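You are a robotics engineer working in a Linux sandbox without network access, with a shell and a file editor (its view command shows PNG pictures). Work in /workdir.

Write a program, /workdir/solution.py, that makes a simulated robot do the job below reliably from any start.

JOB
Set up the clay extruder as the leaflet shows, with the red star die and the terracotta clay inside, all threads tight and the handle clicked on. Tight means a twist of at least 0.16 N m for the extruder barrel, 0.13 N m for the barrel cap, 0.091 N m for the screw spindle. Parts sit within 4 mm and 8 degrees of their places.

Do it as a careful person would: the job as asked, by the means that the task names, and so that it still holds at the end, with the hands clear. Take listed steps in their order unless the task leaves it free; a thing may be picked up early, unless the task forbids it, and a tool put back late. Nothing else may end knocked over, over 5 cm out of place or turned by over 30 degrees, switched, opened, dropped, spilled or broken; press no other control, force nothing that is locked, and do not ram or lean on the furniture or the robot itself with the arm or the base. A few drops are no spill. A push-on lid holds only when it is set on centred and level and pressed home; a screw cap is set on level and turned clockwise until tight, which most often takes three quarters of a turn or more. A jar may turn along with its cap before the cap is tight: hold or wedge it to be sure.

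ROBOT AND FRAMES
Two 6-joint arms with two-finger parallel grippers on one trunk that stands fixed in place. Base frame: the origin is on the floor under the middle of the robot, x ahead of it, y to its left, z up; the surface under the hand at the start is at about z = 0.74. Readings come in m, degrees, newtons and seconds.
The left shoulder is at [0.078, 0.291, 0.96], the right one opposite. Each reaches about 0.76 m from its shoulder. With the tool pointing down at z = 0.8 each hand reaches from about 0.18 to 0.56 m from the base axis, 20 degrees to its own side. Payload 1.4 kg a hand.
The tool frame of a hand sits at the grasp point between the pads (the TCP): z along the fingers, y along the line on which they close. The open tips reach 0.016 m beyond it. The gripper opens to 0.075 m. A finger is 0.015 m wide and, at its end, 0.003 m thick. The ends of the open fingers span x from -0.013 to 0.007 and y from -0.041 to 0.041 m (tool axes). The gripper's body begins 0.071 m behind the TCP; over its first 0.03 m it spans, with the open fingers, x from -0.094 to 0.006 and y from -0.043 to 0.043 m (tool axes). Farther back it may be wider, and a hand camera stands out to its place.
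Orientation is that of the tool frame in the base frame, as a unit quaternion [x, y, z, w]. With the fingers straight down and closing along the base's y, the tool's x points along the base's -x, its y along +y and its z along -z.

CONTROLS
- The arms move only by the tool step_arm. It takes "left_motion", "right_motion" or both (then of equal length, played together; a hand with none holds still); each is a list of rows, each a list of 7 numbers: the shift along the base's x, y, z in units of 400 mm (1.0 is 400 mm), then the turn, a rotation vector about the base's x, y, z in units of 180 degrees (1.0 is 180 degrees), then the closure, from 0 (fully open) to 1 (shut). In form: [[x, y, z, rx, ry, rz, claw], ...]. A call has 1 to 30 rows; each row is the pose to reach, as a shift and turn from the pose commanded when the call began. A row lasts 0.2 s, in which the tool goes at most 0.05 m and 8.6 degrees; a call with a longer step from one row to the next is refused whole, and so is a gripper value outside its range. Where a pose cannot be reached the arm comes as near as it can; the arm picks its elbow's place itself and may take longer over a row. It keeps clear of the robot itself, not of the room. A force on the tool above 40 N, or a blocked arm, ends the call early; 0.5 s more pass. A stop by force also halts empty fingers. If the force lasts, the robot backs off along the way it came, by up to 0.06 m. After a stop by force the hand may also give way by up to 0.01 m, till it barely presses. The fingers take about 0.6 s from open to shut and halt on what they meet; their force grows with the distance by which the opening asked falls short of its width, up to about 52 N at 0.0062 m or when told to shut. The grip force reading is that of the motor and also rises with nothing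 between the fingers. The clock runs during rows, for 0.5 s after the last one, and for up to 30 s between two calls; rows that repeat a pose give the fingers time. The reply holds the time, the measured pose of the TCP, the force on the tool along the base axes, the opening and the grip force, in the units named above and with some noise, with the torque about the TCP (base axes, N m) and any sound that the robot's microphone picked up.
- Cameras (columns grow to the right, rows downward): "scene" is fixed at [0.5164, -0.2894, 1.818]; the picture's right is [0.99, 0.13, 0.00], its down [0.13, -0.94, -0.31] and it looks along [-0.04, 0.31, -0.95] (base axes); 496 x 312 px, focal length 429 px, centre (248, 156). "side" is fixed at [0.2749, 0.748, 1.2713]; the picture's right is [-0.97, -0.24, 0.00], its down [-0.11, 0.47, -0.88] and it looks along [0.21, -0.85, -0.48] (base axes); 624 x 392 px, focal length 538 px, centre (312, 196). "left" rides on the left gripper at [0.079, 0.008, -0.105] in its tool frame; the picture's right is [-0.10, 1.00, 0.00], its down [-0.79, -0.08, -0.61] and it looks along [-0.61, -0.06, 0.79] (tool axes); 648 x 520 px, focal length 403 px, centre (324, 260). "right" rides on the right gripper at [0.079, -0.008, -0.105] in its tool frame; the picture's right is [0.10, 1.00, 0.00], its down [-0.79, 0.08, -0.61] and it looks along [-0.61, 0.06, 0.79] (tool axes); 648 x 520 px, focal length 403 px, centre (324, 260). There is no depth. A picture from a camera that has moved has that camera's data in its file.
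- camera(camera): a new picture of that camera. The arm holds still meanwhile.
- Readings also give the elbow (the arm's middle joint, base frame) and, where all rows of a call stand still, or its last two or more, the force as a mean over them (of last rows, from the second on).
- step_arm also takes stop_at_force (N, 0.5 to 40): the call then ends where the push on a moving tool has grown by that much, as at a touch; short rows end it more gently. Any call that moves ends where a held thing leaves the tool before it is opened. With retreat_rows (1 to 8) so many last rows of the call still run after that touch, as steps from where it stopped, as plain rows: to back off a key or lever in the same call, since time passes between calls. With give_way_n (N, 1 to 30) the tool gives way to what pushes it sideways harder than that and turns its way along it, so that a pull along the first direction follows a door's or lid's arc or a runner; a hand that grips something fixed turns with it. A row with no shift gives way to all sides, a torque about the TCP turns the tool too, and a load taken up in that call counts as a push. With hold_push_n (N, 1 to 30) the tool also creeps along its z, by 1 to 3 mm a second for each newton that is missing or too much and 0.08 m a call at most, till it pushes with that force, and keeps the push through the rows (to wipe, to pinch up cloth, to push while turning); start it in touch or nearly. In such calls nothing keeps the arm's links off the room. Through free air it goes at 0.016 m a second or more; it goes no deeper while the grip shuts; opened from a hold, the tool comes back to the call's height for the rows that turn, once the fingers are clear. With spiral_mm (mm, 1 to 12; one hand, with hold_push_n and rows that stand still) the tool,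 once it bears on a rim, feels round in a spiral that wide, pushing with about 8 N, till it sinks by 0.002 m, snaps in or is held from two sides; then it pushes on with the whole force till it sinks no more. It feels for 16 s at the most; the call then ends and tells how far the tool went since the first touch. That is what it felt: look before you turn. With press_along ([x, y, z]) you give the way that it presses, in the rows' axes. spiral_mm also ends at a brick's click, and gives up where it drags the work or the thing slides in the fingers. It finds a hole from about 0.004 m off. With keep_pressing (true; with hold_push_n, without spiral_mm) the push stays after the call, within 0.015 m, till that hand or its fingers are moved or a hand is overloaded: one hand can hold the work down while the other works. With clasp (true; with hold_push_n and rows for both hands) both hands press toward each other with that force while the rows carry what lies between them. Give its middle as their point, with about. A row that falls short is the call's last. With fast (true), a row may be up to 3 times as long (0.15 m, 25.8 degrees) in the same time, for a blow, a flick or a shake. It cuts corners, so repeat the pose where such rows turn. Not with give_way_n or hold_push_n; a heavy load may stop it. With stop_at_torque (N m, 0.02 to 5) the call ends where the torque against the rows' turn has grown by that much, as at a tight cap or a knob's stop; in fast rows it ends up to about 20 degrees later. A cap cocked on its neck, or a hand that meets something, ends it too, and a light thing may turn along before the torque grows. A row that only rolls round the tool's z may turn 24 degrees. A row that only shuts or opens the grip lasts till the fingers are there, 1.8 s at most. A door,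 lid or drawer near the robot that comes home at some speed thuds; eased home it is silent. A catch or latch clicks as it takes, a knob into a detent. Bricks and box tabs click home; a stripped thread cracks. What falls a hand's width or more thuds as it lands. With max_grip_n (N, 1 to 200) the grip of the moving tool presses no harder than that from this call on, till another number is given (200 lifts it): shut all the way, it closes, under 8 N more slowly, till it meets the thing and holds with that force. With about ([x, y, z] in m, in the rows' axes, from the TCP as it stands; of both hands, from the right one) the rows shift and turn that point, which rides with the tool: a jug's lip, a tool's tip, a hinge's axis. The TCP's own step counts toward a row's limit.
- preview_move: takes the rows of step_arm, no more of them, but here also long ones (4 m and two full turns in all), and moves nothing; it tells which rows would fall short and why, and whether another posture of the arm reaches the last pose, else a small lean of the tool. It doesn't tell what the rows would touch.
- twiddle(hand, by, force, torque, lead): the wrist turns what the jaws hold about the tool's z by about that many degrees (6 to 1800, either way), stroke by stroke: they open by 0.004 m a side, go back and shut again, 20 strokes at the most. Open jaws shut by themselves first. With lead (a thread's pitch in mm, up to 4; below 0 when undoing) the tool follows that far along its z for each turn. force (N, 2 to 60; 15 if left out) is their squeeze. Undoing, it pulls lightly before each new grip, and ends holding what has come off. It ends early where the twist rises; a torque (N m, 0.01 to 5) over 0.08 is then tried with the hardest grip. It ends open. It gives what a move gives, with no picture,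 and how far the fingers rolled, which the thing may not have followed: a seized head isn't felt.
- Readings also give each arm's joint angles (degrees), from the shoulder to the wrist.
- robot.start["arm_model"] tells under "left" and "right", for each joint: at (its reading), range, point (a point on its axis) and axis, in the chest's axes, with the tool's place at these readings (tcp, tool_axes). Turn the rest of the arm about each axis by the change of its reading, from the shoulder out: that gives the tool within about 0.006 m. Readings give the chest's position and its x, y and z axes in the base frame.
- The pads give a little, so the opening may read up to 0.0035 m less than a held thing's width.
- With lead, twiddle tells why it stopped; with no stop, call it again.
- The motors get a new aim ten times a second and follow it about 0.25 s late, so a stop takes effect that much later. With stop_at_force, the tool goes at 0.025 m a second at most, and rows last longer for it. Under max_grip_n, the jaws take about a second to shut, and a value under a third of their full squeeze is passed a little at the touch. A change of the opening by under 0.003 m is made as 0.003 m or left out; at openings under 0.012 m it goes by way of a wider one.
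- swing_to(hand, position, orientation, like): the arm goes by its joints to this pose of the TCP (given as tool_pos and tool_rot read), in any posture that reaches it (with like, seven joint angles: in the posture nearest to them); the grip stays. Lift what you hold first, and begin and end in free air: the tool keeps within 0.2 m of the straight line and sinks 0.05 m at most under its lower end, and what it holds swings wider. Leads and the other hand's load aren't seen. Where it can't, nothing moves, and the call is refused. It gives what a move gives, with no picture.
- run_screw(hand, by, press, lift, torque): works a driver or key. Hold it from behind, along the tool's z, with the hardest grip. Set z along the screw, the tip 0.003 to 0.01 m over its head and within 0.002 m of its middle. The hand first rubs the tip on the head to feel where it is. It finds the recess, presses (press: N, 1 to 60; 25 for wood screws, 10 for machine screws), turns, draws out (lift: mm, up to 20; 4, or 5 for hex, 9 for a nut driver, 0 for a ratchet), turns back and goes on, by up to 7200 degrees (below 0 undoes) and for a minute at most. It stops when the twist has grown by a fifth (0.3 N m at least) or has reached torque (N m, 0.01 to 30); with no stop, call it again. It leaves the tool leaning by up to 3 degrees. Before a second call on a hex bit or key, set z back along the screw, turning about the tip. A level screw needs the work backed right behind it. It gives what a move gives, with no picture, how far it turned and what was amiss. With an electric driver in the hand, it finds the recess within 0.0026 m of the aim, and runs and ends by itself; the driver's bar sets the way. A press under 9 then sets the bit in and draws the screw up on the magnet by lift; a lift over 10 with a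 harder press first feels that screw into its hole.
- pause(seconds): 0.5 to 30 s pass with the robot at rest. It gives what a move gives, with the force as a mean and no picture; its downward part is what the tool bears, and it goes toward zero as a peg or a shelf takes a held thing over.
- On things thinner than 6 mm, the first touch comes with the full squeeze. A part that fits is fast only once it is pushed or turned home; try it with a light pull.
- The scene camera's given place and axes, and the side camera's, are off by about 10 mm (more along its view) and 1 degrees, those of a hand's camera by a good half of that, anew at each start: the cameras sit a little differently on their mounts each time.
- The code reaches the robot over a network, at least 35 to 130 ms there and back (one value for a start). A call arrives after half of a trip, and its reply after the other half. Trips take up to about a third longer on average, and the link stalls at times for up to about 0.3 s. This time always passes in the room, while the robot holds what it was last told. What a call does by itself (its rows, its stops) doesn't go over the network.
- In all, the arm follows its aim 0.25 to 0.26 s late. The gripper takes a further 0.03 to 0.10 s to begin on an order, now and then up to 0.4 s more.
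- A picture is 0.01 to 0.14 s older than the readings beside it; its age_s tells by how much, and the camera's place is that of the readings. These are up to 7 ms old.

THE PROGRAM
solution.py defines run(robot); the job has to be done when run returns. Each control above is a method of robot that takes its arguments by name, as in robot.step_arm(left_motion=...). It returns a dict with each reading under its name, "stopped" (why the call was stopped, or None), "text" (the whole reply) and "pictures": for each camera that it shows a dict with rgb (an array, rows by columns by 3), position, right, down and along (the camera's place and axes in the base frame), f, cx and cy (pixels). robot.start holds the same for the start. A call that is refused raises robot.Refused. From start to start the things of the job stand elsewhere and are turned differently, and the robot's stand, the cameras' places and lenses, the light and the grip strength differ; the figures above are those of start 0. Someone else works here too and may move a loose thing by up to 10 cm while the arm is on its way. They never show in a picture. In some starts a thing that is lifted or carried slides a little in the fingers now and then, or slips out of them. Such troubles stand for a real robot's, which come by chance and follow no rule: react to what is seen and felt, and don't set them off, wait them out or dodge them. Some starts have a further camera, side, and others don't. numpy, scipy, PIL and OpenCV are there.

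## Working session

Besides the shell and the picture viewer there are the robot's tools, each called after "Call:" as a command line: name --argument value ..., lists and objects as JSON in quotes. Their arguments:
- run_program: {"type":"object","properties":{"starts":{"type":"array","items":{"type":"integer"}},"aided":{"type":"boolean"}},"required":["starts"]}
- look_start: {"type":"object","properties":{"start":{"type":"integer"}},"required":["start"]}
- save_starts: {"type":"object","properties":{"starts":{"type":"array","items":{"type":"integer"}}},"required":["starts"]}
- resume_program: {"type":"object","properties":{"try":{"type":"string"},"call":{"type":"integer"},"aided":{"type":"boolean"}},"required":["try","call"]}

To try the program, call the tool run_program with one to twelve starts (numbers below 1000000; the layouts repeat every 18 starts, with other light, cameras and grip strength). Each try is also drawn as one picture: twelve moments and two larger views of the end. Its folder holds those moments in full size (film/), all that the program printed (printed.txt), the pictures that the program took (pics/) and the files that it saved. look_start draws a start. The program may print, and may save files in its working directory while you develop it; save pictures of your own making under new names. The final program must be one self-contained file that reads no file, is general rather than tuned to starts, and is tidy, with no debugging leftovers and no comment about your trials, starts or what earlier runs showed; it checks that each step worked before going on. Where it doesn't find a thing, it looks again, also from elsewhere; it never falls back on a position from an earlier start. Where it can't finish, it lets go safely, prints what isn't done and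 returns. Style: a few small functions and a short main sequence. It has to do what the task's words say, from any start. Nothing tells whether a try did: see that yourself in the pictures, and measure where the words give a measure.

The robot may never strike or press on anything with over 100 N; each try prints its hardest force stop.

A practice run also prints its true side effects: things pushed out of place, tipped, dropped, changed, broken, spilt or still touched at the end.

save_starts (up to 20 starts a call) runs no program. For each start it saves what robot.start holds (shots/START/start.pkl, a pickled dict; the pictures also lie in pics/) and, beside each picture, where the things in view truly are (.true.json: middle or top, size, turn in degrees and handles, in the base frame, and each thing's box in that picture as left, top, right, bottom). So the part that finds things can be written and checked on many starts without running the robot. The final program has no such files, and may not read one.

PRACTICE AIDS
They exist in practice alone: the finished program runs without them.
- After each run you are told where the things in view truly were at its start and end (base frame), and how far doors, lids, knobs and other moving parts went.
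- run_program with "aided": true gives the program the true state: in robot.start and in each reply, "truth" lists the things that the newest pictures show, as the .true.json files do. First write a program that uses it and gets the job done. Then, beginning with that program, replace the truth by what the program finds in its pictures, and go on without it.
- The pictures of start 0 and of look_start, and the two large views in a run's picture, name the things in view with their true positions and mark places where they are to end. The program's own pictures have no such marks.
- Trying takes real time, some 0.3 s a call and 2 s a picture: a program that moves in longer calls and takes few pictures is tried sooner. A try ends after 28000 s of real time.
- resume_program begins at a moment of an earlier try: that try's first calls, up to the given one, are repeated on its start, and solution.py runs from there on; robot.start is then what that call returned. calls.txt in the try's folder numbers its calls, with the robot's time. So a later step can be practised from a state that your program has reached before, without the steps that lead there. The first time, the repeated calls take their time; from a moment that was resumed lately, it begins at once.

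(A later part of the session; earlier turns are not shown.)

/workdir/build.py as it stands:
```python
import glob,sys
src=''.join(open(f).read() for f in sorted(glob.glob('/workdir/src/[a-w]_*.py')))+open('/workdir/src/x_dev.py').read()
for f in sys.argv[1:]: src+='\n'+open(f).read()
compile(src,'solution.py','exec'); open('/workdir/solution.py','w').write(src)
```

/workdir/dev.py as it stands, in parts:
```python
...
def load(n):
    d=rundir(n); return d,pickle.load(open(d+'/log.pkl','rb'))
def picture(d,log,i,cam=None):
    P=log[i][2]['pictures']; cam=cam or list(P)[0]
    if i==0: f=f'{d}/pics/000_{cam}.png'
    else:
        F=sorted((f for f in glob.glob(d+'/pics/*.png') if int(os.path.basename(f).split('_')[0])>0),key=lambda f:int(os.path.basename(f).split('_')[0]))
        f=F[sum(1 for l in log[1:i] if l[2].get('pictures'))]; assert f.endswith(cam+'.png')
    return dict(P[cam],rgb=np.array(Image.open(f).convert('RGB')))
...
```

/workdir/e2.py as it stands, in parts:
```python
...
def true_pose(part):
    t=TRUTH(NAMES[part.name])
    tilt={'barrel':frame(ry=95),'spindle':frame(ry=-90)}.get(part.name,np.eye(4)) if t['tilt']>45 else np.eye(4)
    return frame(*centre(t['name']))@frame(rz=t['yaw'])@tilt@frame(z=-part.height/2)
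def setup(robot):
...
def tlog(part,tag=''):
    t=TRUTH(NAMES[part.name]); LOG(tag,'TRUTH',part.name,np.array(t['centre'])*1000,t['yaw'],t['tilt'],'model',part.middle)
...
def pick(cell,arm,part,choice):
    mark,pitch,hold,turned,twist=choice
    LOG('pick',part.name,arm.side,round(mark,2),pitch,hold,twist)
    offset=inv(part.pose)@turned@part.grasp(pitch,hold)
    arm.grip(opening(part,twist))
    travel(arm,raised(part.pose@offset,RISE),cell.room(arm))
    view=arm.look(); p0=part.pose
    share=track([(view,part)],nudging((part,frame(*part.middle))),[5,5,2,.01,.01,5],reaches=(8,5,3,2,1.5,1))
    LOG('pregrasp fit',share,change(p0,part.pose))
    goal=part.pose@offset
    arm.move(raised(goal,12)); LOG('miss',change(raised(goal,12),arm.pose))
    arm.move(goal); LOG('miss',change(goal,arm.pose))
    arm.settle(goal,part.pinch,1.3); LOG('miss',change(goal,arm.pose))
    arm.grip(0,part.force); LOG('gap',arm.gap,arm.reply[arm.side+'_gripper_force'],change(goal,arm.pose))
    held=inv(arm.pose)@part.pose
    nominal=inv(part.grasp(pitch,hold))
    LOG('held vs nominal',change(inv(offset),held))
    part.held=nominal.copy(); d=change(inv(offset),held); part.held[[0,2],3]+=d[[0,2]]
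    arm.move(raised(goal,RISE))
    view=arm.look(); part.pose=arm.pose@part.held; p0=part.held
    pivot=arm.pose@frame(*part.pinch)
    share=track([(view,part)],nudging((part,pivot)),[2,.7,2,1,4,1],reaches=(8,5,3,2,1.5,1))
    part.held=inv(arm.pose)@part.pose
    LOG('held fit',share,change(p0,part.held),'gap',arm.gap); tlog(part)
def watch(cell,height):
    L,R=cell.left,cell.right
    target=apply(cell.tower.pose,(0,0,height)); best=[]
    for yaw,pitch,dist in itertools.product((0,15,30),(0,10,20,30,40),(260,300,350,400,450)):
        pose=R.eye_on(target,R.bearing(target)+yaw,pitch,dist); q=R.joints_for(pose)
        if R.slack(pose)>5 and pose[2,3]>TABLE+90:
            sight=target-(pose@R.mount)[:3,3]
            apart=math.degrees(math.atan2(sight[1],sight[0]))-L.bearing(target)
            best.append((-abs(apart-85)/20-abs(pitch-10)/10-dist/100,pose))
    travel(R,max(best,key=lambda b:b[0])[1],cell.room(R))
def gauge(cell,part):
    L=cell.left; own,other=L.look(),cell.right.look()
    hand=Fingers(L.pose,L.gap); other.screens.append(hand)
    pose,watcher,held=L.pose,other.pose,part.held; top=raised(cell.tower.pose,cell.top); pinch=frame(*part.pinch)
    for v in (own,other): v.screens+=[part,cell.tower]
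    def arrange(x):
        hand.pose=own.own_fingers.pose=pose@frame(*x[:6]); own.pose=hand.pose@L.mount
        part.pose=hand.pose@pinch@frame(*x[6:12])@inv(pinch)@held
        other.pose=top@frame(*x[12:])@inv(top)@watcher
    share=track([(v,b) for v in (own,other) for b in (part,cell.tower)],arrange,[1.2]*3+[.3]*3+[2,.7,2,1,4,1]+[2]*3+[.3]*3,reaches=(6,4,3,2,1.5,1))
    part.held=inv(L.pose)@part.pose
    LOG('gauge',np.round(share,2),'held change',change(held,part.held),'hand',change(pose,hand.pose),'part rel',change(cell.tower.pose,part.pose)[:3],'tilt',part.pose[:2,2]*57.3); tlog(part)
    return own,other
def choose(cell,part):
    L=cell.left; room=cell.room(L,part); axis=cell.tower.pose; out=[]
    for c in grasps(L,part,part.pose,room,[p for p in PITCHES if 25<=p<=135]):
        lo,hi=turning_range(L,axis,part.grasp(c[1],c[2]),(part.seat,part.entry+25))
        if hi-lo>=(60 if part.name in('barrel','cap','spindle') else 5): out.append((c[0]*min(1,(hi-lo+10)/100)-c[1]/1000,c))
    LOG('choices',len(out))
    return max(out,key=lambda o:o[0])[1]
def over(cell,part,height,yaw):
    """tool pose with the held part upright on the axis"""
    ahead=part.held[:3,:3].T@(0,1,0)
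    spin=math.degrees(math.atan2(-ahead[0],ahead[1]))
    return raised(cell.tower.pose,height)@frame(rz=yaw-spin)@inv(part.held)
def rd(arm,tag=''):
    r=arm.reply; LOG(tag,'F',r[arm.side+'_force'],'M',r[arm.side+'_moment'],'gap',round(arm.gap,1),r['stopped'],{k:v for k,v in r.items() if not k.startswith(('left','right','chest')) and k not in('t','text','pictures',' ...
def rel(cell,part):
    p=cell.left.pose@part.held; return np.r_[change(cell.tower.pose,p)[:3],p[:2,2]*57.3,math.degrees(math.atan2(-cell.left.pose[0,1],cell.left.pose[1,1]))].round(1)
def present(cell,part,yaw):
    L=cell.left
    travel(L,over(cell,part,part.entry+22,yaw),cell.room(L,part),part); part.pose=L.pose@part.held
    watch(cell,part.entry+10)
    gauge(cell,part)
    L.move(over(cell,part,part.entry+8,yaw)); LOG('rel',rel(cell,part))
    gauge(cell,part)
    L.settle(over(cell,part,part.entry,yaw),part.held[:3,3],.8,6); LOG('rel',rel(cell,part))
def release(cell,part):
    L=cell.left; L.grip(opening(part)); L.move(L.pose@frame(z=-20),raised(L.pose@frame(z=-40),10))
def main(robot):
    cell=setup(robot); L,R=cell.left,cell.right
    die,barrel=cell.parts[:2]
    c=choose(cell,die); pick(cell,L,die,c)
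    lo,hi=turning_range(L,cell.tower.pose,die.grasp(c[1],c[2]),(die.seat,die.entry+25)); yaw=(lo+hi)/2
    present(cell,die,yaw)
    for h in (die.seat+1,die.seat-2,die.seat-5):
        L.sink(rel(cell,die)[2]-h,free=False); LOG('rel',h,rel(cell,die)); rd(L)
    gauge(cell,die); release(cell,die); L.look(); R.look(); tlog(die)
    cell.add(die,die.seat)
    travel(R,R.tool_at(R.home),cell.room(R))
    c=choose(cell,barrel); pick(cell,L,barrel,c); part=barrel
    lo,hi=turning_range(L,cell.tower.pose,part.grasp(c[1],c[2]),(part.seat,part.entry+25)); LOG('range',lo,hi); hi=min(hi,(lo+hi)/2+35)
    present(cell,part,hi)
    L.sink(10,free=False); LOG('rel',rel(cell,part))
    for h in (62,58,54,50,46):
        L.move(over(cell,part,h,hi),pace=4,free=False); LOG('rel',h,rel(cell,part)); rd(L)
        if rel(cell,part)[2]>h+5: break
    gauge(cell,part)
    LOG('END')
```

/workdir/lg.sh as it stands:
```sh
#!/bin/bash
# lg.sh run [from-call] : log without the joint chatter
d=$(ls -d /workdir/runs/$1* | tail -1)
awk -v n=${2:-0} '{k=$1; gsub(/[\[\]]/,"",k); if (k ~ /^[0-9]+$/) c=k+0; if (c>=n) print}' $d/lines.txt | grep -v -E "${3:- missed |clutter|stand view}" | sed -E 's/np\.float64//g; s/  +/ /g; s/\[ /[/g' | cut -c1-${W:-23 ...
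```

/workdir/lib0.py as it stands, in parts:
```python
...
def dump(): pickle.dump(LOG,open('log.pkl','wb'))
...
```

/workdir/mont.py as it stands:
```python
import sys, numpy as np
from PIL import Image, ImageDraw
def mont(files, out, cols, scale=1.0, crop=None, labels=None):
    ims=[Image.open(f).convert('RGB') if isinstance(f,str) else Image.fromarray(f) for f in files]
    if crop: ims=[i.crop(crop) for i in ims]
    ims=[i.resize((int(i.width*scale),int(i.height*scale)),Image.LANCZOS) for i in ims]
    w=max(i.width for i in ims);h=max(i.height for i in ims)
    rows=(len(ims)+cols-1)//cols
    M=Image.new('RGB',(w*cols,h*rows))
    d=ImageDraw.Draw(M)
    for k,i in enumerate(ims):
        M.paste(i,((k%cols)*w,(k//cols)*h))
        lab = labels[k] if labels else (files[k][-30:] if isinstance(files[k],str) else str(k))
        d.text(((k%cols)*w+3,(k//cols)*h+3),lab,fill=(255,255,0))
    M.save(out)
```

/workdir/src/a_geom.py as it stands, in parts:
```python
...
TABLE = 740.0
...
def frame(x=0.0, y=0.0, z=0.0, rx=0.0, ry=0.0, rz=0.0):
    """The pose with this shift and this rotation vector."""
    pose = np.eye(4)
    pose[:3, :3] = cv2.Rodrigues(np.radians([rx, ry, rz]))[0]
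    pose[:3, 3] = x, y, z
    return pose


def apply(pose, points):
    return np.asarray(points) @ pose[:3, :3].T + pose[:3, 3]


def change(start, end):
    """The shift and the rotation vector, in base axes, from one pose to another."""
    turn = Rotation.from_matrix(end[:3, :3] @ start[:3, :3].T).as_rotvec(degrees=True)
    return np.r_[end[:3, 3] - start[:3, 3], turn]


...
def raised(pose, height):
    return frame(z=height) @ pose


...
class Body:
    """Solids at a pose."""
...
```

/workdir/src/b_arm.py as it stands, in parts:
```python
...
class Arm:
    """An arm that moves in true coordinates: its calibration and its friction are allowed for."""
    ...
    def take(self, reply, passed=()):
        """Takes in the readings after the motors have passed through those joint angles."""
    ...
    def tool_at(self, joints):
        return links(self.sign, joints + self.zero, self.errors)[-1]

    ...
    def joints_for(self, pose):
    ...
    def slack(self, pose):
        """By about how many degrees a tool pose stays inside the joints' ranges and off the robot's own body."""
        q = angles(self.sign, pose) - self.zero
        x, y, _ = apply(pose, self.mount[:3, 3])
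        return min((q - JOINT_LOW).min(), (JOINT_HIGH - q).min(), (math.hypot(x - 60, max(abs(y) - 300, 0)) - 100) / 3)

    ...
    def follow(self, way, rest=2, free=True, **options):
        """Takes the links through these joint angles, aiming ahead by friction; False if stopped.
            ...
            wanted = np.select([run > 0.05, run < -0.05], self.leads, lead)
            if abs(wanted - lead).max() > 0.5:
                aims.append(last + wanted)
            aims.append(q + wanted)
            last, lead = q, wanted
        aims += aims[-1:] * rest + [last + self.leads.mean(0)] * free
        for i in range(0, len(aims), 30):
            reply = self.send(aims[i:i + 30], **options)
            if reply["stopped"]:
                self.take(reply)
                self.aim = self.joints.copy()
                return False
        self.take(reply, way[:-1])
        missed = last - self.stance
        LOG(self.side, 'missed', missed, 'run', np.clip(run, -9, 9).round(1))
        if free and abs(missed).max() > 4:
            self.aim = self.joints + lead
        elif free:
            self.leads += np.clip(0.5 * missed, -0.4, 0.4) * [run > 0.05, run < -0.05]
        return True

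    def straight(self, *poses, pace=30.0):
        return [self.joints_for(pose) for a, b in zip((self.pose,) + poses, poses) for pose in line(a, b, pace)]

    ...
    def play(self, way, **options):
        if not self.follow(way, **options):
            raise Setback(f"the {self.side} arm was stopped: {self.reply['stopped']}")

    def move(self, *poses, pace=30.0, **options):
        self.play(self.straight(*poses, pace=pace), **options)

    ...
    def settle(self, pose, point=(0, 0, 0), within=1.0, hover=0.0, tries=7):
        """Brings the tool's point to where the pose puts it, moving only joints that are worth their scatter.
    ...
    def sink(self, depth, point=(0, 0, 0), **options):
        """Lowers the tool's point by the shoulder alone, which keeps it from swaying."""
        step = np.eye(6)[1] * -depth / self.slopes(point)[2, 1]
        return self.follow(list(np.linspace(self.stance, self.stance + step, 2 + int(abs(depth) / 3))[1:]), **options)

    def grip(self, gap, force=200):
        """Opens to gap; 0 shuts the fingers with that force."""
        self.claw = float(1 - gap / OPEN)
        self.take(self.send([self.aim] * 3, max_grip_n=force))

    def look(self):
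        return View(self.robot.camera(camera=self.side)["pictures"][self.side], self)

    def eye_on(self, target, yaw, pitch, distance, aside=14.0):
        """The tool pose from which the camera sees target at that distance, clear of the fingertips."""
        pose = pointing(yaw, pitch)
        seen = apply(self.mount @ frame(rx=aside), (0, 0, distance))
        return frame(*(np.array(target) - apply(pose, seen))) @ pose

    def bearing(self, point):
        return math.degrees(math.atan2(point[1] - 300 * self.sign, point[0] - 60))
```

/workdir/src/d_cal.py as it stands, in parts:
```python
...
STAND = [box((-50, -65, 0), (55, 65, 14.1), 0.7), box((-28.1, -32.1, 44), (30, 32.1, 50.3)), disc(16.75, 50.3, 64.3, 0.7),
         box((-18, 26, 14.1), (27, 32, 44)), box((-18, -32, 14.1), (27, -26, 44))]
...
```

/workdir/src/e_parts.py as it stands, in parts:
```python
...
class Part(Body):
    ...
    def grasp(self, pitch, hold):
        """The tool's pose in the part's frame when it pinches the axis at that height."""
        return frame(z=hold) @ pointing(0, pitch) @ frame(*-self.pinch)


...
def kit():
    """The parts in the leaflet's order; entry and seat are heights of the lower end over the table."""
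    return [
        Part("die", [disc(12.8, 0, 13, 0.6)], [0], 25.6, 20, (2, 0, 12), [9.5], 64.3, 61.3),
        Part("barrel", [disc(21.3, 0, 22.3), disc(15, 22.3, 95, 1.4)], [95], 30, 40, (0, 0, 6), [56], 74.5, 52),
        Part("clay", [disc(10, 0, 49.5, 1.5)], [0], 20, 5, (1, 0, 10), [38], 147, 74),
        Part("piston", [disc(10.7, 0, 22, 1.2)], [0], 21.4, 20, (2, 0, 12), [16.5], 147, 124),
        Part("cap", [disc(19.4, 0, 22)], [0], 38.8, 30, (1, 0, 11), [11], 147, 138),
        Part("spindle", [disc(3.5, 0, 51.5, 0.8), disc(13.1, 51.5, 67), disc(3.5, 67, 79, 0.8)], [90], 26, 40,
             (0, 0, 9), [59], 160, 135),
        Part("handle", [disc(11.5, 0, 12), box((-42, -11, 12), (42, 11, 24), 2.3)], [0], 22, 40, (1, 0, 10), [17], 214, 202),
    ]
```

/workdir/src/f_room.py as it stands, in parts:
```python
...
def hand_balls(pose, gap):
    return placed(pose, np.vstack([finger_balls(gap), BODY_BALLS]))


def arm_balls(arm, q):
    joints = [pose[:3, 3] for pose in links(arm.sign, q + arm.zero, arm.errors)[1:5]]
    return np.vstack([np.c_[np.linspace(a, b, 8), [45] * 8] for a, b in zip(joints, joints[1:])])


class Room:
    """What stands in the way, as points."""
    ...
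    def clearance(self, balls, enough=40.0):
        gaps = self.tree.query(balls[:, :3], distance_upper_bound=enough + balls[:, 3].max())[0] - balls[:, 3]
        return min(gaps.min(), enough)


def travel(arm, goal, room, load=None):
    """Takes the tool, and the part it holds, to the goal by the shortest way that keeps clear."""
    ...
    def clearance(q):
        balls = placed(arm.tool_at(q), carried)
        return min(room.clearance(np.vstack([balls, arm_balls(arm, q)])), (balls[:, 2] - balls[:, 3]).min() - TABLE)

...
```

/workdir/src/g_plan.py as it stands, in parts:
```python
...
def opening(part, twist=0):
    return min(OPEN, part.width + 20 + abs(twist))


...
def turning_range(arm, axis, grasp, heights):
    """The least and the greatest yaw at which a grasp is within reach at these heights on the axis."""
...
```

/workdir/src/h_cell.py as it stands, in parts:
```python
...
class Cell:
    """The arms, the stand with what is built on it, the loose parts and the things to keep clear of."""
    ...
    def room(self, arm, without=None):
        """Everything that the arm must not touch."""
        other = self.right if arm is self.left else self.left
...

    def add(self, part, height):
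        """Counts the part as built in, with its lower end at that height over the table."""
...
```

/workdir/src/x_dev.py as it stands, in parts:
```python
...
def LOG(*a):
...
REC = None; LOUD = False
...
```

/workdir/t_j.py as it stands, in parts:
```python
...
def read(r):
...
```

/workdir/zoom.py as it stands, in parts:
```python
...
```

View /workdir/runs/013_start8/film.png

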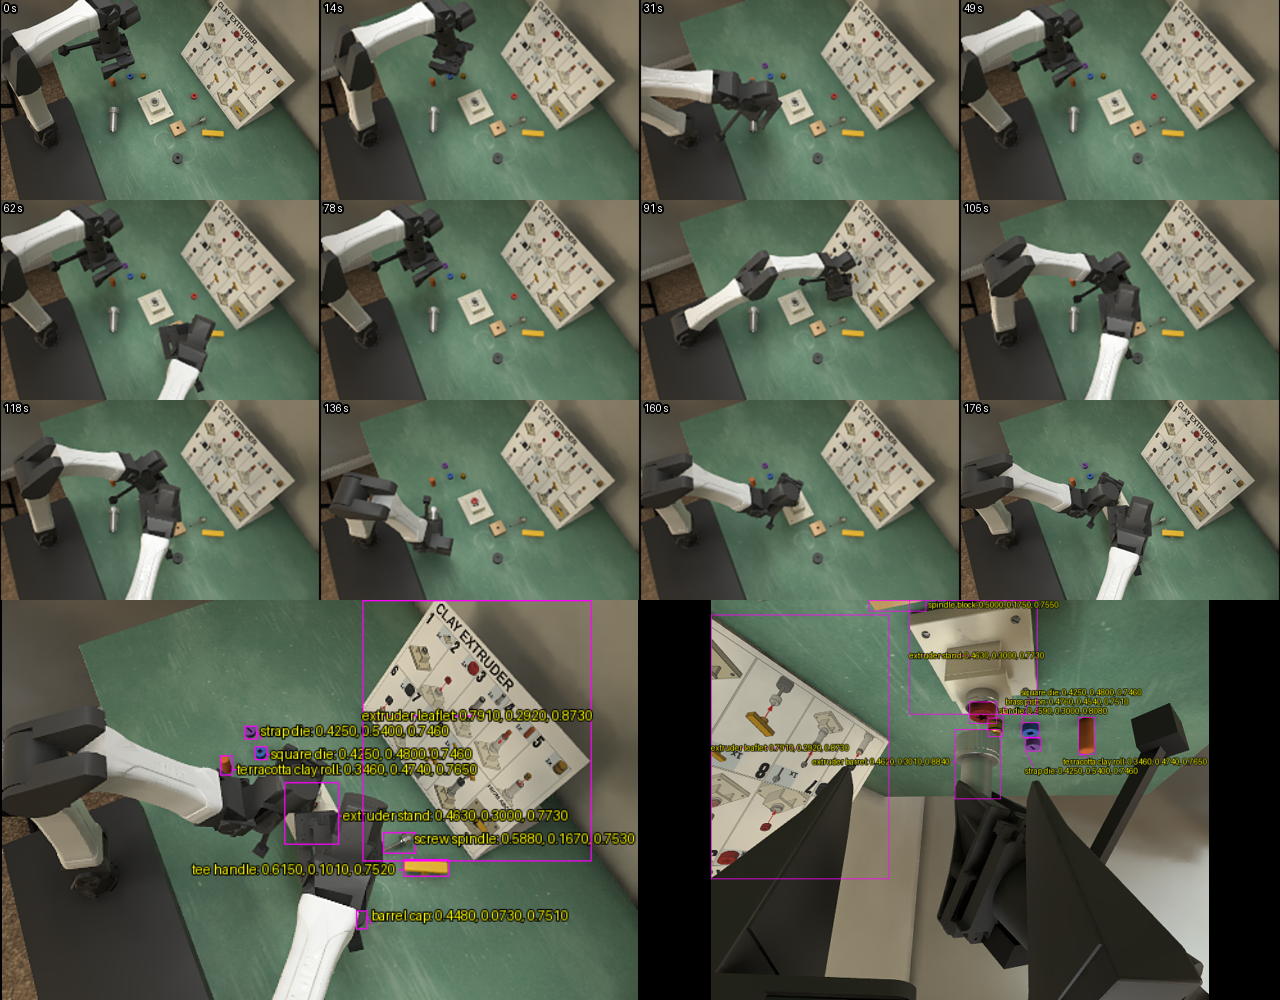

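```bash
cd /workdir; cat > tx.py <<'E'
import pickle,sys,glob
d=sorted(glob.glob(f'/workdir/runs/{sys.argv[1]}*'))[-1]; log=pickle.load(open(d+'/log.pkl','rb'))
a=int(sys.argv[2]) if len(sys.argv)>2 else 0; b=int(sys.argv[3]) if len(sys.argv)>3 else 99999
for i,(n,k,r) in enumerate(log):
    if a<=i<=b and n not in('camera','start'):
        L=[l for l in r.get('text',r.get('refused','')).split('\n') if l and not l.startswith(('t:','left_','right_','chest')) and 'joints allow' not in l]
        if L: print(i,n,' | '.join(L)[:330])
E
python3 tx.py 013; python3 - <<'E'
import pickle
log=pickle.load(open('/workdir/runs/013_start8/log.pkl','rb'))
for i in (45,72): print({k:log[i][2][k] for k in ('left_tool_pos','right_tool_pos','right_tool_rot','left_tool_rot')})
E
```

```text
69 step_arm right hand out of reach, approached as far as the arm can: row 20 (row 20: the arm would meet the other arm; short by 0.018 m and 2.0 degrees)
72 step_arm left hand out of reach, approached as far as the arm can: row 1 (row 1: the arm would meet the other arm; short by 0.01 m and 2.0 degrees)
75 step_arm left hand out of reach, approached as far as the arm can: row 2 (row 2: the arm would meet the other arm; short by 0.01 m and 2.0 degrees)
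76 step_arm left hand out of reach, approached as far as the arm can: row 1 (row 1: the arm would meet the other arm; short by 0.011 m and 2.0 degrees)
77 step_arm left hand out of reach, approached as far as the arm can: row 1 (row 1: the arm would meet the other arm; short by 0.011 m and 2.0 degrees)
78 step_arm left hand out of reach, approached as far as the arm can: row 1 (row 1: the arm would meet the other arm; short by 0.01 m and 2.0 degrees)
79 step_arm left hand out of reach, approached as far as the arm can: row 1 (row 1: the arm would meet the other arm; short by 0.01 m and 2.0 degrees)
80 step_arm left hand out of reach, approached as far as the arm can: row 1 (row 1: the arm would meet the other arm; short by 0.01 m and 2.0 degrees)
81 step_arm left hand out of reach, approached as far as the arm can: row 1 (row 1: the arm would meet the other arm; short by 0.01 m and 2.0 degrees)
82 step_arm left hand out of reach, approached as far as the arm can: row 2 (row 2: the arm would meet the other arm; short by 0.005 m and 1.0 degrees)
83 step_arm left hand out of reach, approached as far as the arm can: row 5 (row 5: the arm would meet the other arm; short by 0.004 m and 0.0 degrees)
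{'left_tool_pos': [0.4565, 0.3001, 0.8388], 'right_tool_pos': [0.432, 0.197, 0.9228], 'right_tool_rot': [-0.551, 0.753, 0.213, 0.29], 'left_tool_rot': [-0.002, 0.969, -0.004, 0.248]}
{'left_tool_pos': [0.4544, 0.2952, 0.8984], 'right_tool_pos': [0.4338, 0.136, 0.943], 'right_tool_rot': [-0.538, 0.768, 0.201, 0.283], 'left_tool_rot': [-0.263, 0.818, 0.142, 0.492]}
```

```bash
cd /workdir; python3 - <<'E'
s=open('src/b_arm.py').read()
s=s.replace('''            if reply["stopped"]:
                self.take(reply)
                self.aim = self.joints.copy()
                return False
''','''            if reply["stopped"] or "out of reach" in reply["text"]:
                self.take(reply)
                self.aim = self.joints + (0 if reply["stopped"] else lead)
                return False
''')
s=s.replace('''        if free and abs(missed).max() > 4:
            self.aim = self.joints + lead
        elif free:
''','''        if free:
''')
s=s.replace("was stopped: {self.reply['stopped']}\")","was stopped: {self.reply['stopped'] or 'out of reach'}\")")
open('src/b_arm.py','w').write(s)
s=open('src/e_parts.py').read()
s=s.replace("[56], 74.5, 52)","[56], 64.3, 52)")
open('src/e_parts.py','w').write(s)
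s=open('e2.py').read()
a=s.index("def watch("); b=s.index("def gauge(")
s=s[:a]+'''def watch(cell,height,poses):
    L,R=cell.left,cell.right
    target=apply(cell.tower.pose,(0,0,height)); best=[]
    balls=np.vstack([np.vstack([hand_balls(p,L.gap),arm_balls(L,L.joints_for(p))]) for p in poses])
    busy=Room([balls[:,:3]])
    for yaw,pitch,dist in itertools.product((0,15,30,45),(0,10,20,30,40),(300,350,400,450)):
        pose=R.eye_on(target,R.bearing(target)+yaw,pitch,dist)
        if R.slack(pose)>5 and pose[2,3]>TABLE+90:
            sight=target-(pose@R.mount)[:3,3]
            apart=math.degrees(math.atan2(sight[1],sight[0]))-L.bearing(target)
            clear=busy.clearance(np.vstack([hand_balls(pose,R.gap),arm_balls(R,R.joints_for(pose))]),120)
            best.append((clear/10-abs(apart-85)/20-abs(pitch-10)/10-dist/100,clear,apart,pitch,dist,pose))
    b=max(best,key=lambda b:b[0]); LOG('watch',np.round(b[1:5]))
    travel(R,b[-1],cell.room(R))
'''+s[b:]
s=s.replace("def present(cell,part,yaw):","def present(cell,part,yaw,lo):").replace("watch(cell,part.entry+10)","watch(cell,part.entry+10,[over(cell,part,part.entry,y) for y in (yaw,lo)])")
a=s.index("def main(")
s=s[:a]+'''def save(cell,tag):
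    S=dict(arms=[{k:v for k,v in a.__dict__.items() if k not in('robot','reply')} for a in (cell.left,cell.right)],parts=[(p.pose,p.held) for p in cell.parts],built=[p.name for p in cell.built],tower=cell.tower.pose,clutter=cell.clutter,truth=REC.truth,n=REC.n)
    pickle.dump(S,open(f'ck_{tag}.pkl','wb')); LOG('CHECKPOINT',tag,REC.n)
def restore(robot,f):
    S=pickle.load(open(f,'rb')); cell=Cell.__new__(Cell); cell.robot=robot; arms=[]
    for d in S['arms']:
        a=Arm.__new__(Arm); a.__dict__.update(d); a.robot=robot; a.reply=robot.start; arms.append(a)
    cell.left,cell.right=arms; cell.tower=Body(STAND,S['tower']); cell.parts=kit(); cell.built=[]; cell.top=64.3; cell.clutter=S['clutter']
    for p,(pose,held) in zip(cell.parts,S['parts']):
        p.pose,p.held=pose,held
        if p.name in S['built']: cell.add(p,pose[2,3]-TABLE)
    REC.truth=dict(S['truth'],**REC.truth)
    return cell
'''
open('e2.py','w').write(s)
E
cat > m1.py <<'E'
def main(robot):
    cell=setup(robot); L,R=cell.left,cell.right
    die,barrel=cell.parts[:2]
    c=choose(cell,die); pick(cell,L,die,c)
    lo,hi=turning_range(L,cell.tower.pose,die.grasp(c[1],c[2]),(die.seat,die.entry+25)); yaw=(lo+hi)/2
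    present(cell,die,yaw,yaw)
    L.sink(rel(cell,die)[2]-die.seat+4,free=False); LOG('rel',rel(cell,die)); rd(L)
    release(cell,die); L.look(); R.look(); tlog(die)
    cell.add(die,die.seat)
    c=choose(cell,barrel); pick(cell,L,barrel,c); part=barrel
    lo,hi=turning_range(L,cell.tower.pose,part.grasp(c[1],c[2]),(part.seat,part.entry+25)); LOG('range',lo,hi); hi=min(hi,(lo+hi)/2+35)
    present(cell,part,hi,hi-70); save(cell,'hover')
    for i in range(6):
        z=rel(cell,part)[2]; L.sink(4,free=False); LOG('rel',rel(cell,part)); rd(L)
        if rel(cell,part)[2]>z-1.5: break
    gauge(cell,part); save(cell,'down'); h=rel(cell,part)[2]
    for k in range(1,6):
        L.move(over(cell,part,h-4,hi-14*k),pace=20,free=False); LOG('rel',rel(cell,part)); rd(L); R.look(); tlog(part)
    save(cell,'stroke')
    L.grip(45); R.look(); tlog(part)
E
python3 build.py e2.py m1.py
```

```text
(no output)
```

Call:
run_program --starts '[8]' --aided true

```text
start 8: the program ran to its end; ended at 181 s after 91 calls; force stops 0; side effects: none; picture: runs/014_start8/film.png
truly, at the start (base frame, m): star die middle [0.629, 0.277, 0.746], turned -128.0 degrees; terracotta clay roll middle [0.346, 0.474, 0.765], turned 73.0 degrees; brass piston middle [0.476, 0.454, 0.751], turned -164.0 degrees; extruder barrel middle [0.286, 0.316, 0.759], turned -114.0 degrees; barrel cap middle [0.448, 0.073, 0.751], turned 119.0 degrees; screw spindle middle [0.588, 0.167, 0.753], turned -178.0 degrees; tee handle middle [0.615, 0.101, 0.752], turned 150.0 degrees; stamper channel middle [0.43, -0.291, 0.762], turned -86.0 degrees; stamper cradle middle [0.445, -0.5, 0.755], turned -90.0 degrees; letter a block middle [0.505, -0.32, 0.754], turned 86.0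 degrees; letter e block middle [0.505, -0.26, 0.754], turned -90.0 degrees; square die middle [0.425, 0.48, 0.746], turned -70.0 degrees; extruder stand middle [0.462, 0.3, 0.773], turned -90.0 degrees; strap die middle [0.425, 0.54, 0.746], turned -70.0 degrees; spindle block middle [0.5, 0.175, 0.755], turned -90.0 degrees
truly, at the end (base frame, m): star die middle [0.64, 0.365, 0.746], turned -135.0 degrees; terracotta clay roll middle [0.346, 0.474, 0.765], turned 73.0 degrees; brass piston middle [0.476, 0.454, 0.751], turned -164.0 degrees; extruder barrel middle [0.46, 0.3, 0.85], turned 139.0 degrees; barrel cap middle [0.448, 0.073, 0.751], turned 119.0 degrees; screw spindle middle [0.588, 0.167, 0.753], turned -178.0 degrees; tee handle middle [0.615, 0.101, 0.752], turned 150.0 degrees; extruder stand middle [0.463, 0.3, 0.773], turned -90.0 degrees; spindle block middle [0.5, 0.175, 0.755], turned -90.0 degrees; square die middle [0.425, 0.48, 0.746], turned -70.0 degrees; strap die middle [0.425, 0.54, 0.746], turned -70.0 degrees; extruder leaflet middle [0.791, 0.292, 0.873], turned -85.0 degrees; letter e block middle [0.505, -0.26, 0.754], turned -90.0 degrees; stamper channel middle [0.43, -0.291, 0.762], turned -86.0 degrees
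```

```bash
cd /workdir; ./lg.sh 014 33; python3 tx.py 014
```

```text
[34] pregrasp fit [(0.013333333333333334)] [-0.46 0.26 -0.06 0. -0. -0.03]
[35] miss [2.11 1.85 5.16 0.19 -0.63 0.1 ]
[36] miss [0.23 0.98 4.52 -0.21 -0.44 -0.01]
[36] settle [-0.31 -0.94 -2.73 0.11 0.22 0. ] 2.91
[37] settle [0.72 0.1 1.01 0.39 0.18 -0.32] 1.36
[37] miss [-0.82 0. -1.73 -0.77 -0.36 1.08]
[38] gap 0.0 31.9 [-0.71 0.45 -1.63 -0.64 -0.39 1.23]
[38] held vs nominal [-1.23 -0.02 -1.18 0.17 0.64 1.28]
[40] held fit [(0.08771929824561403)] [-0.67 0.21 -0.2 0.09 0.99 -0.05] gap 0.0
[40] TRUTH die [640. 365. 746.] -135.0 0 model [627.87 278.49 781.12]
[41] watch [120. 89. 40. 350.]
[44] gauge [0.17 0.85 0.35 0.88] held change [4.13 0.03 -2.56 0.15 1.88 0.01] hand [-0.35 -0.31 -0.89 -0.09 0.32 -0.08] part rel [-4.91 2.05 87.81] tilt [1.73 0.29]
[44] TRUTH die [640. 365. 746.] -135.0 0 model [454.79 302.09 834.3 ]
[45] rel [-2.2 0.8 70.7 0.8 0.2 0.3]
[47] gauge [0.27 0.87 0.5 0.89] held change [3.25 1.65 -0.65 0.29 -1.09 -0.14] hand [-0.31 1.53 -1. -0.08 0.38 -0. ] part rel [-5.37 2.42 69.78] tilt [-0.29 0.48]
[47] TRUTH die [640. 365. 746.] -135.0 0 model [454.1 302.47 816.28]
[47] settle [7.6 -2.41 0.16 0.24 -0.32 -0.08] 7.98
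[48] settle [-0.54 -1.05 0.18 0.44 0.47 0.02] 1.35
[49] settle [-0.41 -0.55 0.23 0.57 0.51 -0.25] 1.08
[49] rel [2.5 0.6 69.5 -1.9 1.1 0.8]
[50] rel [-2.4 0.7 57.4 -0.1 1.1 0.8]
[50] F [-3.1, 0.3, 2.3] M [0.0, -0.01, -0.03] gap 0.0 None {}
[54] TRUTH die [640. 365. 746.] -135.0 0 model [454.1 302.47 816.28]
[54] choices 16
[54] pick barrel left 1.0 60 56 0
[57] pregrasp fit [(0.9523809523809523)] [-5.28 -0.85 -1.87 0. -0. -0.39]
[58] miss [-1.75 -0.09 -2.15 -0.18 0.05 0.2 ]
[59] miss [0.11 0.75 -1.33 0.16 -0.12 -0.4 ]
[59] settle [-0.15 -0.76 0.79 -0.08 0.06 0.12] 1.11
[59] miss [0.11 0.75 -1.33 0.16 -0.12 -0.4 ]
[60] gap 29.4 37.2 [0.48 0.19 -1.2 0.15 -0.12 -0.42]
[60] held vs nominal [0.27 -0.79 -1.04 0.28 -0.19 -0.31]
[62] held fit [(0.83)] [1.06 -1.09 -0.73 0.17 1.13 -0.43] gap 29.2
[62] TRUTH barrel [288. 313. 806.] -125.0 94 model [282.38 312.04 803.96]
[62] range -55 55
[63] watch [120. 74. 30. 450.]
[66] gauge [0.88 0.56 0.72 0.87] held change [1.89 -0.07 4.52 -0.33 -1.15 0.24] hand [2.07 0.73 -3.83 0.34 0.16 -0. ] part rel [-3.91 3.64 76.87] tilt [0.83 -1.29]
[66] TRUTH barrel [457. 299. 866.] -146.0 1 model [456.28 302.57 864.35]
[67] rel [-0.9 -0.7 71.2 0.4 0. 34.9]
[69] gauge [0.67 0.96 0.64 0.86] held change [4.61 -2.44 -1.02 0.11 1.46 -0.03] hand [1.61 -2.5 -3.12 0.02 0.27 -0.21] part rel [-2.11 -4.53 67.72] tilt [1.5 0.92]
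[69] TRUTH barrel [459. 296. 861.] -146.0 0 model [458.64 296.23 855.2 ]
[69] settle [3.51 4.18 0.77 0.34 -1.21 0.03] 5.65
[70] settle [2.03 0.64 0.19 -0.01 -0.8 -0.23] 2.29
[71] settle [-0.51 0.79 -0.46 -0.16 -0.49 -0.16] 1.18
[72] settle [-0.22 0.85 -0.39 -0.21 -0.56 -0.05] 1.13
[73] settle [0.04 0.47 -0.43 -0.36 -0.63 -0.03] 0.97
[73] rel [2.9 -1.2 71.7 0.3 -0.5 35.1]
[73] CHECKPOINT hover 73
[74] rel [1.4 -0.4 67.4 0.9 -0.6 35.1]
[74] F [-3.8, 1.4, 1.0] M [0.01, -0.07, -0.01] gap 29.2 None {}
[75] rel [-1.1 -0.2 62.7 1.7 -0.8 35.1]
[75] F [-3.5, 1.8, 1.8] M [-0.03, -0.06, -0.03] gap 29.2 None {}
[76] rel [-2.3 -0.3 59. 2.3 -0.9 34.9]
[76] F [-3.3, 0.7, 2.3] M [-0.05, 0.05, -0.05] gap 29.2 None {}
[77] rel [-1.7 -0.4 58.8 2.3 -0.8 35. ]
[77] F [-6.0, 1.5, 3.9] M [0.01, 0.17, -0.04] gap 29.2 None {}
[79] gauge [0.24 0.87 0.53 0.82] held change [3.18 1.29 -1.49 -1.1 2.85 2.41] hand [1.8 -0.96 -2.9 0.18 0.11 -0.05] part rel [-4.88 -0.89 56.8 ] tilt [6.1 -1.35]
[79] TRUTH barrel [460. 300. 853.] -146.0 2 model [459.68 297.99 844.01]
[79] CHECKPOINT down 79
[80] rel [0.5 0.6 54.6 0.2 -1.9 20.6]
[80] F [-2.6, -4.4, 5.1] M [0.23, 0.39, 0.17] gap 29.4 None {}
[81] TRUTH barrel [460. 300. 850.] -160.0 0 model [459.68 297.99 844.01]
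[82] rel [0.1 -0.8 55.7 -0.4 -1.9 5.6]
[82] F [-2.6, -4.1, 1.2] M [0.36, 0.16, 0.19] gap 29.4 None {}
[83] TRUTH barrel [460. 300. 850.] -175.0 0 model [459.68 297.99 844.01]
[84] rel [-0.5 -2.2 54.8 -1. -1.8 -8.9]
[84] F [-7.9, -5.0, 3.9] M [0.47, -0.11, 0.12] gap 29.4 None {}
[85] TRUTH barrel [460. 300. 850.] 170.0 0 model [459.68 297.99 844.01]
[86] rel [-0.9 -3.3 54.8 -1.4 -1.5 -22.9]
[86] F [-9.6, -5.0, 4.7] M [0.56, -0.22, 0.19] gap 29.6 None {}
[87] TRUTH barrel [460. 300. 850.] 156.0 0 model [459.68 297.99 844.01]
[88] rel [-1.5 -3.8 54.4 -1.7 -1. -37.4]
[88] F [-8.9, -6.0, 4.1] M [0.62, -0.28, 0.16] gap 29.6 None {}
[89] TRUTH barrel [460. 300. 850.] 142.0 0 model [459.68 297.99 844.01]
[89] CHECKPOINT stroke 89
[91] TRUTH barrel [460. 300. 850.] 139.0 0 model [459.68 297.99 844.01]
90 step_arm left hand out of reach, approached as far as the arm can: row 1 (row 1: the arm can't take that pose from this posture; short by 0.0 m and 3.0 degrees)
```

```bash
cd /workdir; python3 t_j.py 014 left 73 90; python3 - <<'E'
import pickle
log=pickle.load(open('/workdir/runs/014_start8/log.pkl','rb'))
for j in log[0][2]['arm_model']['left']['joints']: print(j['range'],j['at'])
print(log[90][1]); print(log[88][2]['left_joint angles'])
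E
ls runs/014_start8/pics | tail -12
```

```text
73 step_arm 5 160.3 q [ 14.53   9.36 138.47 -19.71 131.54  28.89] cmd-q [-0.03 -0.08 -0.16 -0.45  0.31 -0.17] [-2.9, 0.1, -0.1] None
74 step_arm 5 161.9 q [ 14.42  10.01 138.52 -19.85 131.44  28.88] cmd-q [ 0.07  0.87 -0.21 -0.31  0.4  -0.16] [-3.8, 1.4, 1.0] None
75 step_arm 4 163.3 q [ 14.49  10.67 138.57 -19.74 131.47  28.91] cmd-q [ 0.01  0.86 -0.26 -0.41  0.37 -0.19] [-3.5, 1.8, 1.8] None
76 step_arm 4 164.7 q [ 14.5   11.3  138.51 -19.69 131.39  28.87] cmd-q [-0.01  0.89 -0.2  -0.47  0.45 -0.15] [-3.3, 0.7, 2.3] None
77 step_arm 4 166.2 q [ 14.49  11.46 138.44 -19.72 131.42  29.  ] cmd-q [ 0.    1.37 -0.13 -0.43  0.42 -0.28] [-6.0, 1.5, 3.9] None
80 step_arm 8 169.2 q [  9.29  10.07 150.43 -44.28 115.77  14.32] cmd-q [-1.19  0.81  0.55 -1.8  -1.82  0.43] [-2.6, -4.4, 5.1] None
82 step_arm 7 171.4 q [  1.9    8.66 153.49 -49.05  95.77   3.72] cmd-q [-1.07 -0.4  -0.03 -1.51 -0.79  0.95] [-2.6, -4.1, 1.2] None
84 step_arm 8 173.8 q [ -5.72   9.27 153.04 -48.74  75.85  -5.79] cmd-q [-0.99  1.4  -1.42  1.75 -0.24  1.  ] [-7.9, -5.0, 3.9] None
86 step_arm 7 175.9 q [-12.16  10.98 149.   -42.45  57.73 -16.07] cmd-q [-0.99  1.58 -1.77  1.95 -0.15  0.82] [-9.6, -5.0, 4.7] None
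88 step_arm 7 178.1 q [-17.12  14.12 141.17 -28.63  41.47 -30.21] cmd-q [-0.61  1.51 -1.67  1.37  0.74  1.43] [-8.9, -6.0, 4.1] None
90 step_arm 3 180.5 q [-16.99  14.04 141.13 -28.1   40.68 -30.45] cmd-q [-0.74  1.6  -1.62  0.84  1.54  1.67] [-0.1, -0.7, 0.0] None
102_right.json
102_right.png
104_right.json
104_right.png
106_right.json
106_right.png
109_right.json
109_right.png
111_right.json
111_right.png
113_right.json
113_right.pngTraceback (most recent call last):
  File "<stdin>", line 3, in <module>
KeyError: 'joints'
```

```bash
cd /workdir; python3 - <<'E'
import pickle
log=pickle.load(open('/workdir/runs/014_start8/log.pkl','rb'))
m=log[0][2]['arm_model']['left']; print(m.keys() if isinstance(m,dict) else len(m)); print(str(m)[:1200])
print(log[90][1]); print(log[88][2]['left_joint angles']); print(log[90][2]['text'][250:560])
E
python3 - <<'E'
import sys; sys.path.insert(0,'/workdir')
from dev import *
d,log=load('014')
ims=[picture(d,log,i)['rgb'][::-1,::-1].copy() for i in (68,69,78,79,85,91)]
mont(ims,'/workdir/v/a.png',3,0.75,labels=['68','69','78','79','85','91'])
E
```

```text
dict_keys(['at', 'range', 'point', 'axis', 'slides', 'tcp', 'tool_axes'])
{'at': [-16.48, 9.13, 0.0, 84.8, 85.87, 90.48, -17.6], 'range': [[-148.0, 173.0], [-88.0, 118.0], [0.0, 0.0], [2.0, 175.0], [-88.0, 88.0], [2.0, 178.0], [-118.0, 118.0]], 'point': [[0.06, 0.3, -0.0409], [0.0792, 0.3056, 0.0], [0.0792, 0.3056, 0.0], [0.1194, 0.3175, 0.2607], [0.3577, 0.388, 0.3037], [0.3958, 0.3993, 0.2299], [0.358, 0.3885, 0.1944]], 'axis': [[0.0, 0.0, -1.0], [-0.2837, 0.9589, 0.0], [0.0, 0.0, 0.0], [-0.2837, 0.9589, 0.0], [-0.2837, 0.9589, 0.0], [0.9589, 0.2837, 0.0035], [-0.001, -0.0091, 1.0]], 'slides': [False, False, False, False, False, False, False], 'tcp': [0.3141, 0.3905, 0.0634], 'tool_axes':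 [[-0.9998, 0.0195, -0.0008], [0.0195, 0.9998, 0.0091], [0.001, 0.0091, -1.0]]}
{'left_motion': [[0.0, 0.0, 0.0, 0.0, 0.0, 0.0, 0.4], [0.0, 0.0, 0.0, 0.0, 0.0, 0.0, 0.4], [0.0, 0.0, 0.0, 0.0, 0.0, 0.0, 0.4]], 'max_grip_n': 200}
[-17.2, 14.1, 0.0, 141.1, -28.6, 41.4, -30.2]
t angles: [-16.9, 14.0, 0.0, 141.2, -28.2, 40.8, -30.4]
left_elbow: [0.14, 0.3241, 1.216]
left hand out of reach, approached as far as the arm can: row 1 (row 1: the arm can't take that pose from this posture; short by 0.0 m and 3.0 degrees)
right_tool_pos: [0.3975, 0.0535, 1.0467]
right_tool_rot: [-0.563, 0.
```

View /workdir/v/a.png

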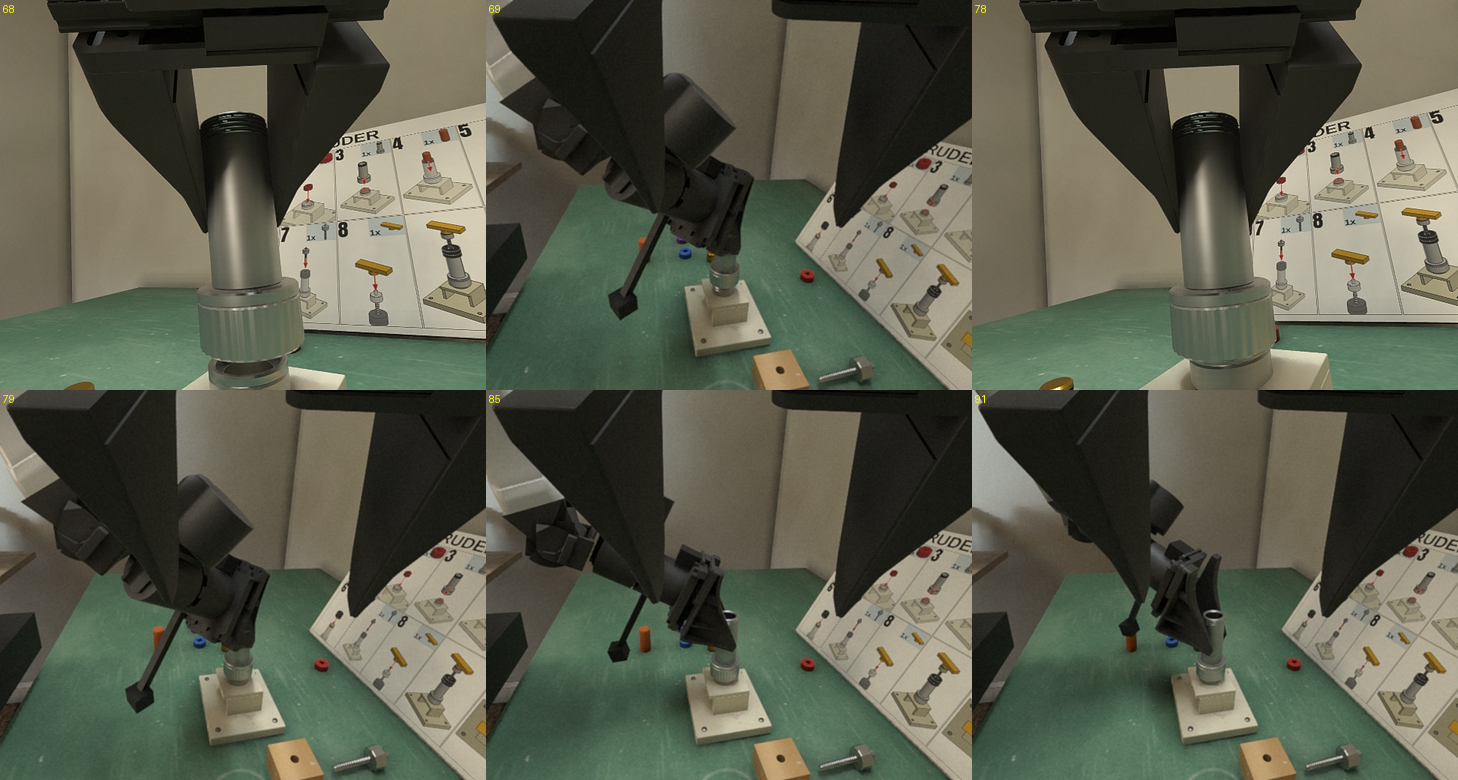

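```bash
cd /workdir; python3 - <<'E'
s=open('e2.py').read()
s=s.replace("""    LOG('pregrasp fit',share,change(p0,part.pose))
""","""    LOG('pregrasp fit',share,change(p0,part.pose))
    if share[0]<.6:
        travel(arm,arm.tool_at(arm.home),cell.room(arm)); cell.robot.camera(camera='scene'); part.pose=true_pose(part); return False
""")
s=s.replace("'gap',arm.gap); tlog(part)\n","'gap',arm.gap); tlog(part); return True\n")
s+='''def fetch(cell,part):
    for i in range(3):
        c=choose(cell,part)
        if pick(cell,cell.left,part,c): return c
def stroke(cell,part,pitch,hold,z,force,span=80,**opts):
    L=cell.left; g=part.grasp(pitch,hold)
    lo,hi=turning_range(L,cell.tower.pose,g,(z,)); mid=(lo+hi)/2; lo,hi=max(lo,mid-span/2),min(hi,mid+span/2)
    at=lambda yaw,dz=0: raised(cell.tower.pose,z+dz)@frame(rz=yaw)@g
    now=math.degrees(math.atan2(-L.pose[0,1],L.pose[1,1]))
    L.grip(opening(part)+5)
    L.move(*[at(y) for y in np.linspace(now,hi,2+int(abs(hi-now)/6))[1:]],pace=40)
    L.settle(at(hi),part.pinch,1.5,tries=3)
    L.grip(0,force); rd(L,'gripped')
    ok=L.follow(L.straight(*[at(y,-1) for y in np.linspace(hi,lo,2+int((hi-lo)/5))[1:]],pace=40),free=False,**opts)
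    LOG('stroke',hi,lo,'end yaw',round(math.degrees(math.atan2(-L.pose[0,1],L.pose[1,1])),1),change(at(lo),L.pose)[:3]); rd(L,'end'); cell.right.look(); tlog(part)
    return ok
'''
open('e2.py','w').write(s)
E
cat > m1.py <<'E'
def main(robot):
    cell=setup(robot); L,R=cell.left,cell.right
    die,barrel=cell.parts[:2]
    c=fetch(cell,die)
    lo,hi=turning_range(L,cell.tower.pose,die.grasp(c[1],c[2]),(die.seat,die.entry+25)); yaw=(lo+hi)/2
    present(cell,die,yaw,yaw)
    L.sink(rel(cell,die)[2]-die.seat+4,free=False); LOG('rel',rel(cell,die)); rd(L)
    release(cell,die); L.look(); R.look(); tlog(die)
    cell.add(die,die.seat)
    c=fetch(cell,barrel); part=barrel
    lo,hi=turning_range(L,cell.tower.pose,part.grasp(c[1],c[2]),(part.seat,part.entry+25)); LOG('range',lo,hi); hi=min(hi,(lo+hi)/2+35)
    present(cell,part,hi,hi-70); save(cell,'hover')
    for i in range(6):
        z=rel(cell,part)[2]; L.sink(4,free=False); LOG('rel',rel(cell,part)); rd(L)
        if rel(cell,part)[2]>z-1.5: break
    gauge(cell,part); save(cell,'down'); h=rel(cell,part)[2]
    for k in range(1,6):
        L.move(over(cell,part,h-4,hi-14*k),pace=20,free=False); LOG('rel',rel(cell,part)); rd(L)
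    R.look(); tlog(part)
    for k in range(16):
        if not stroke(cell,part,45,70,60,25,stop_at_torque=.3): save(cell,f's{k}')
E
python3 build.py e2.py m1.py
```

```text
(no output)
```

Call:
run_program --starts '[8]' --aided true

```text
start 8: the program ran to its end; ended at 442 s after 172 calls; force stops 0; side effects: ex barrel is still touched; picture: runs/015_start8/film.png
truly, at the start (base frame, m): star die middle [0.629, 0.277, 0.746], turned -128.0 degrees; terracotta clay roll middle [0.346, 0.474, 0.765], turned 73.0 degrees; brass piston middle [0.476, 0.454, 0.751], turned -164.0 degrees; extruder barrel middle [0.286, 0.316, 0.759], turned -114.0 degrees; barrel cap middle [0.448, 0.073, 0.751], turned 119.0 degrees; screw spindle middle [0.588, 0.167, 0.753], turned -178.0 degrees; tee handle middle [0.615, 0.101, 0.752], turned 150.0 degrees; stamper channel middle [0.43, -0.291, 0.762], turned -86.0 degrees; stamper cradle middle [0.445, -0.5, 0.755], turned -90.0 degrees; letter a block middle [0.505, -0.32, 0.754], turned 86.0 degrees; letter e block middle [0.505, -0.26, 0.754], turned -90.0 degrees; square die middle [0.425, 0.48, 0.746], turned -70.0 degrees; extruder stand middle [0.462, 0.3, 0.773], turned -90.0 degrees; strap die middle [0.425, 0.54, 0.746], turned -70.0 degrees; spindle block middle [0.5, 0.175, 0.755], turned -90.0 degrees
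truly, at the end (base frame, m): star die middle [0.457, 0.298, 0.808], turned -103.0 degrees; terracotta clay roll middle [0.346, 0.474, 0.765], turned 73.0 degrees; brass piston middle [0.476, 0.454, 0.751], turned -164.0 degrees; extruder barrel middle [0.458, 0.298, 0.844], turned -147.0 degrees; barrel cap middle [0.448, 0.073, 0.751], turned 119.0 degrees; screw spindle middle [0.588, 0.167, 0.753], turned -178.0 degrees; tee handle middle [0.615, 0.101, 0.752], turned 150.0 degrees; extruder stand middle [0.46, 0.298, 0.773], turned -93.0 degrees; spindle block middle [0.5, 0.175, 0.755], turned -90.0 degrees; square die middle [0.425, 0.48, 0.746], turned -70.0 degrees; strap die middle [0.425, 0.54, 0.746], turned -70.0 degrees; extruder leaflet middle [0.791, 0.292, 0.873], turned -85.0 degrees; letter e block middle [0.505, -0.26, 0.754], turned -90.0 degrees; stamper channel middle [0.43, -0.291, 0.762], turned -86.0 degrees
```

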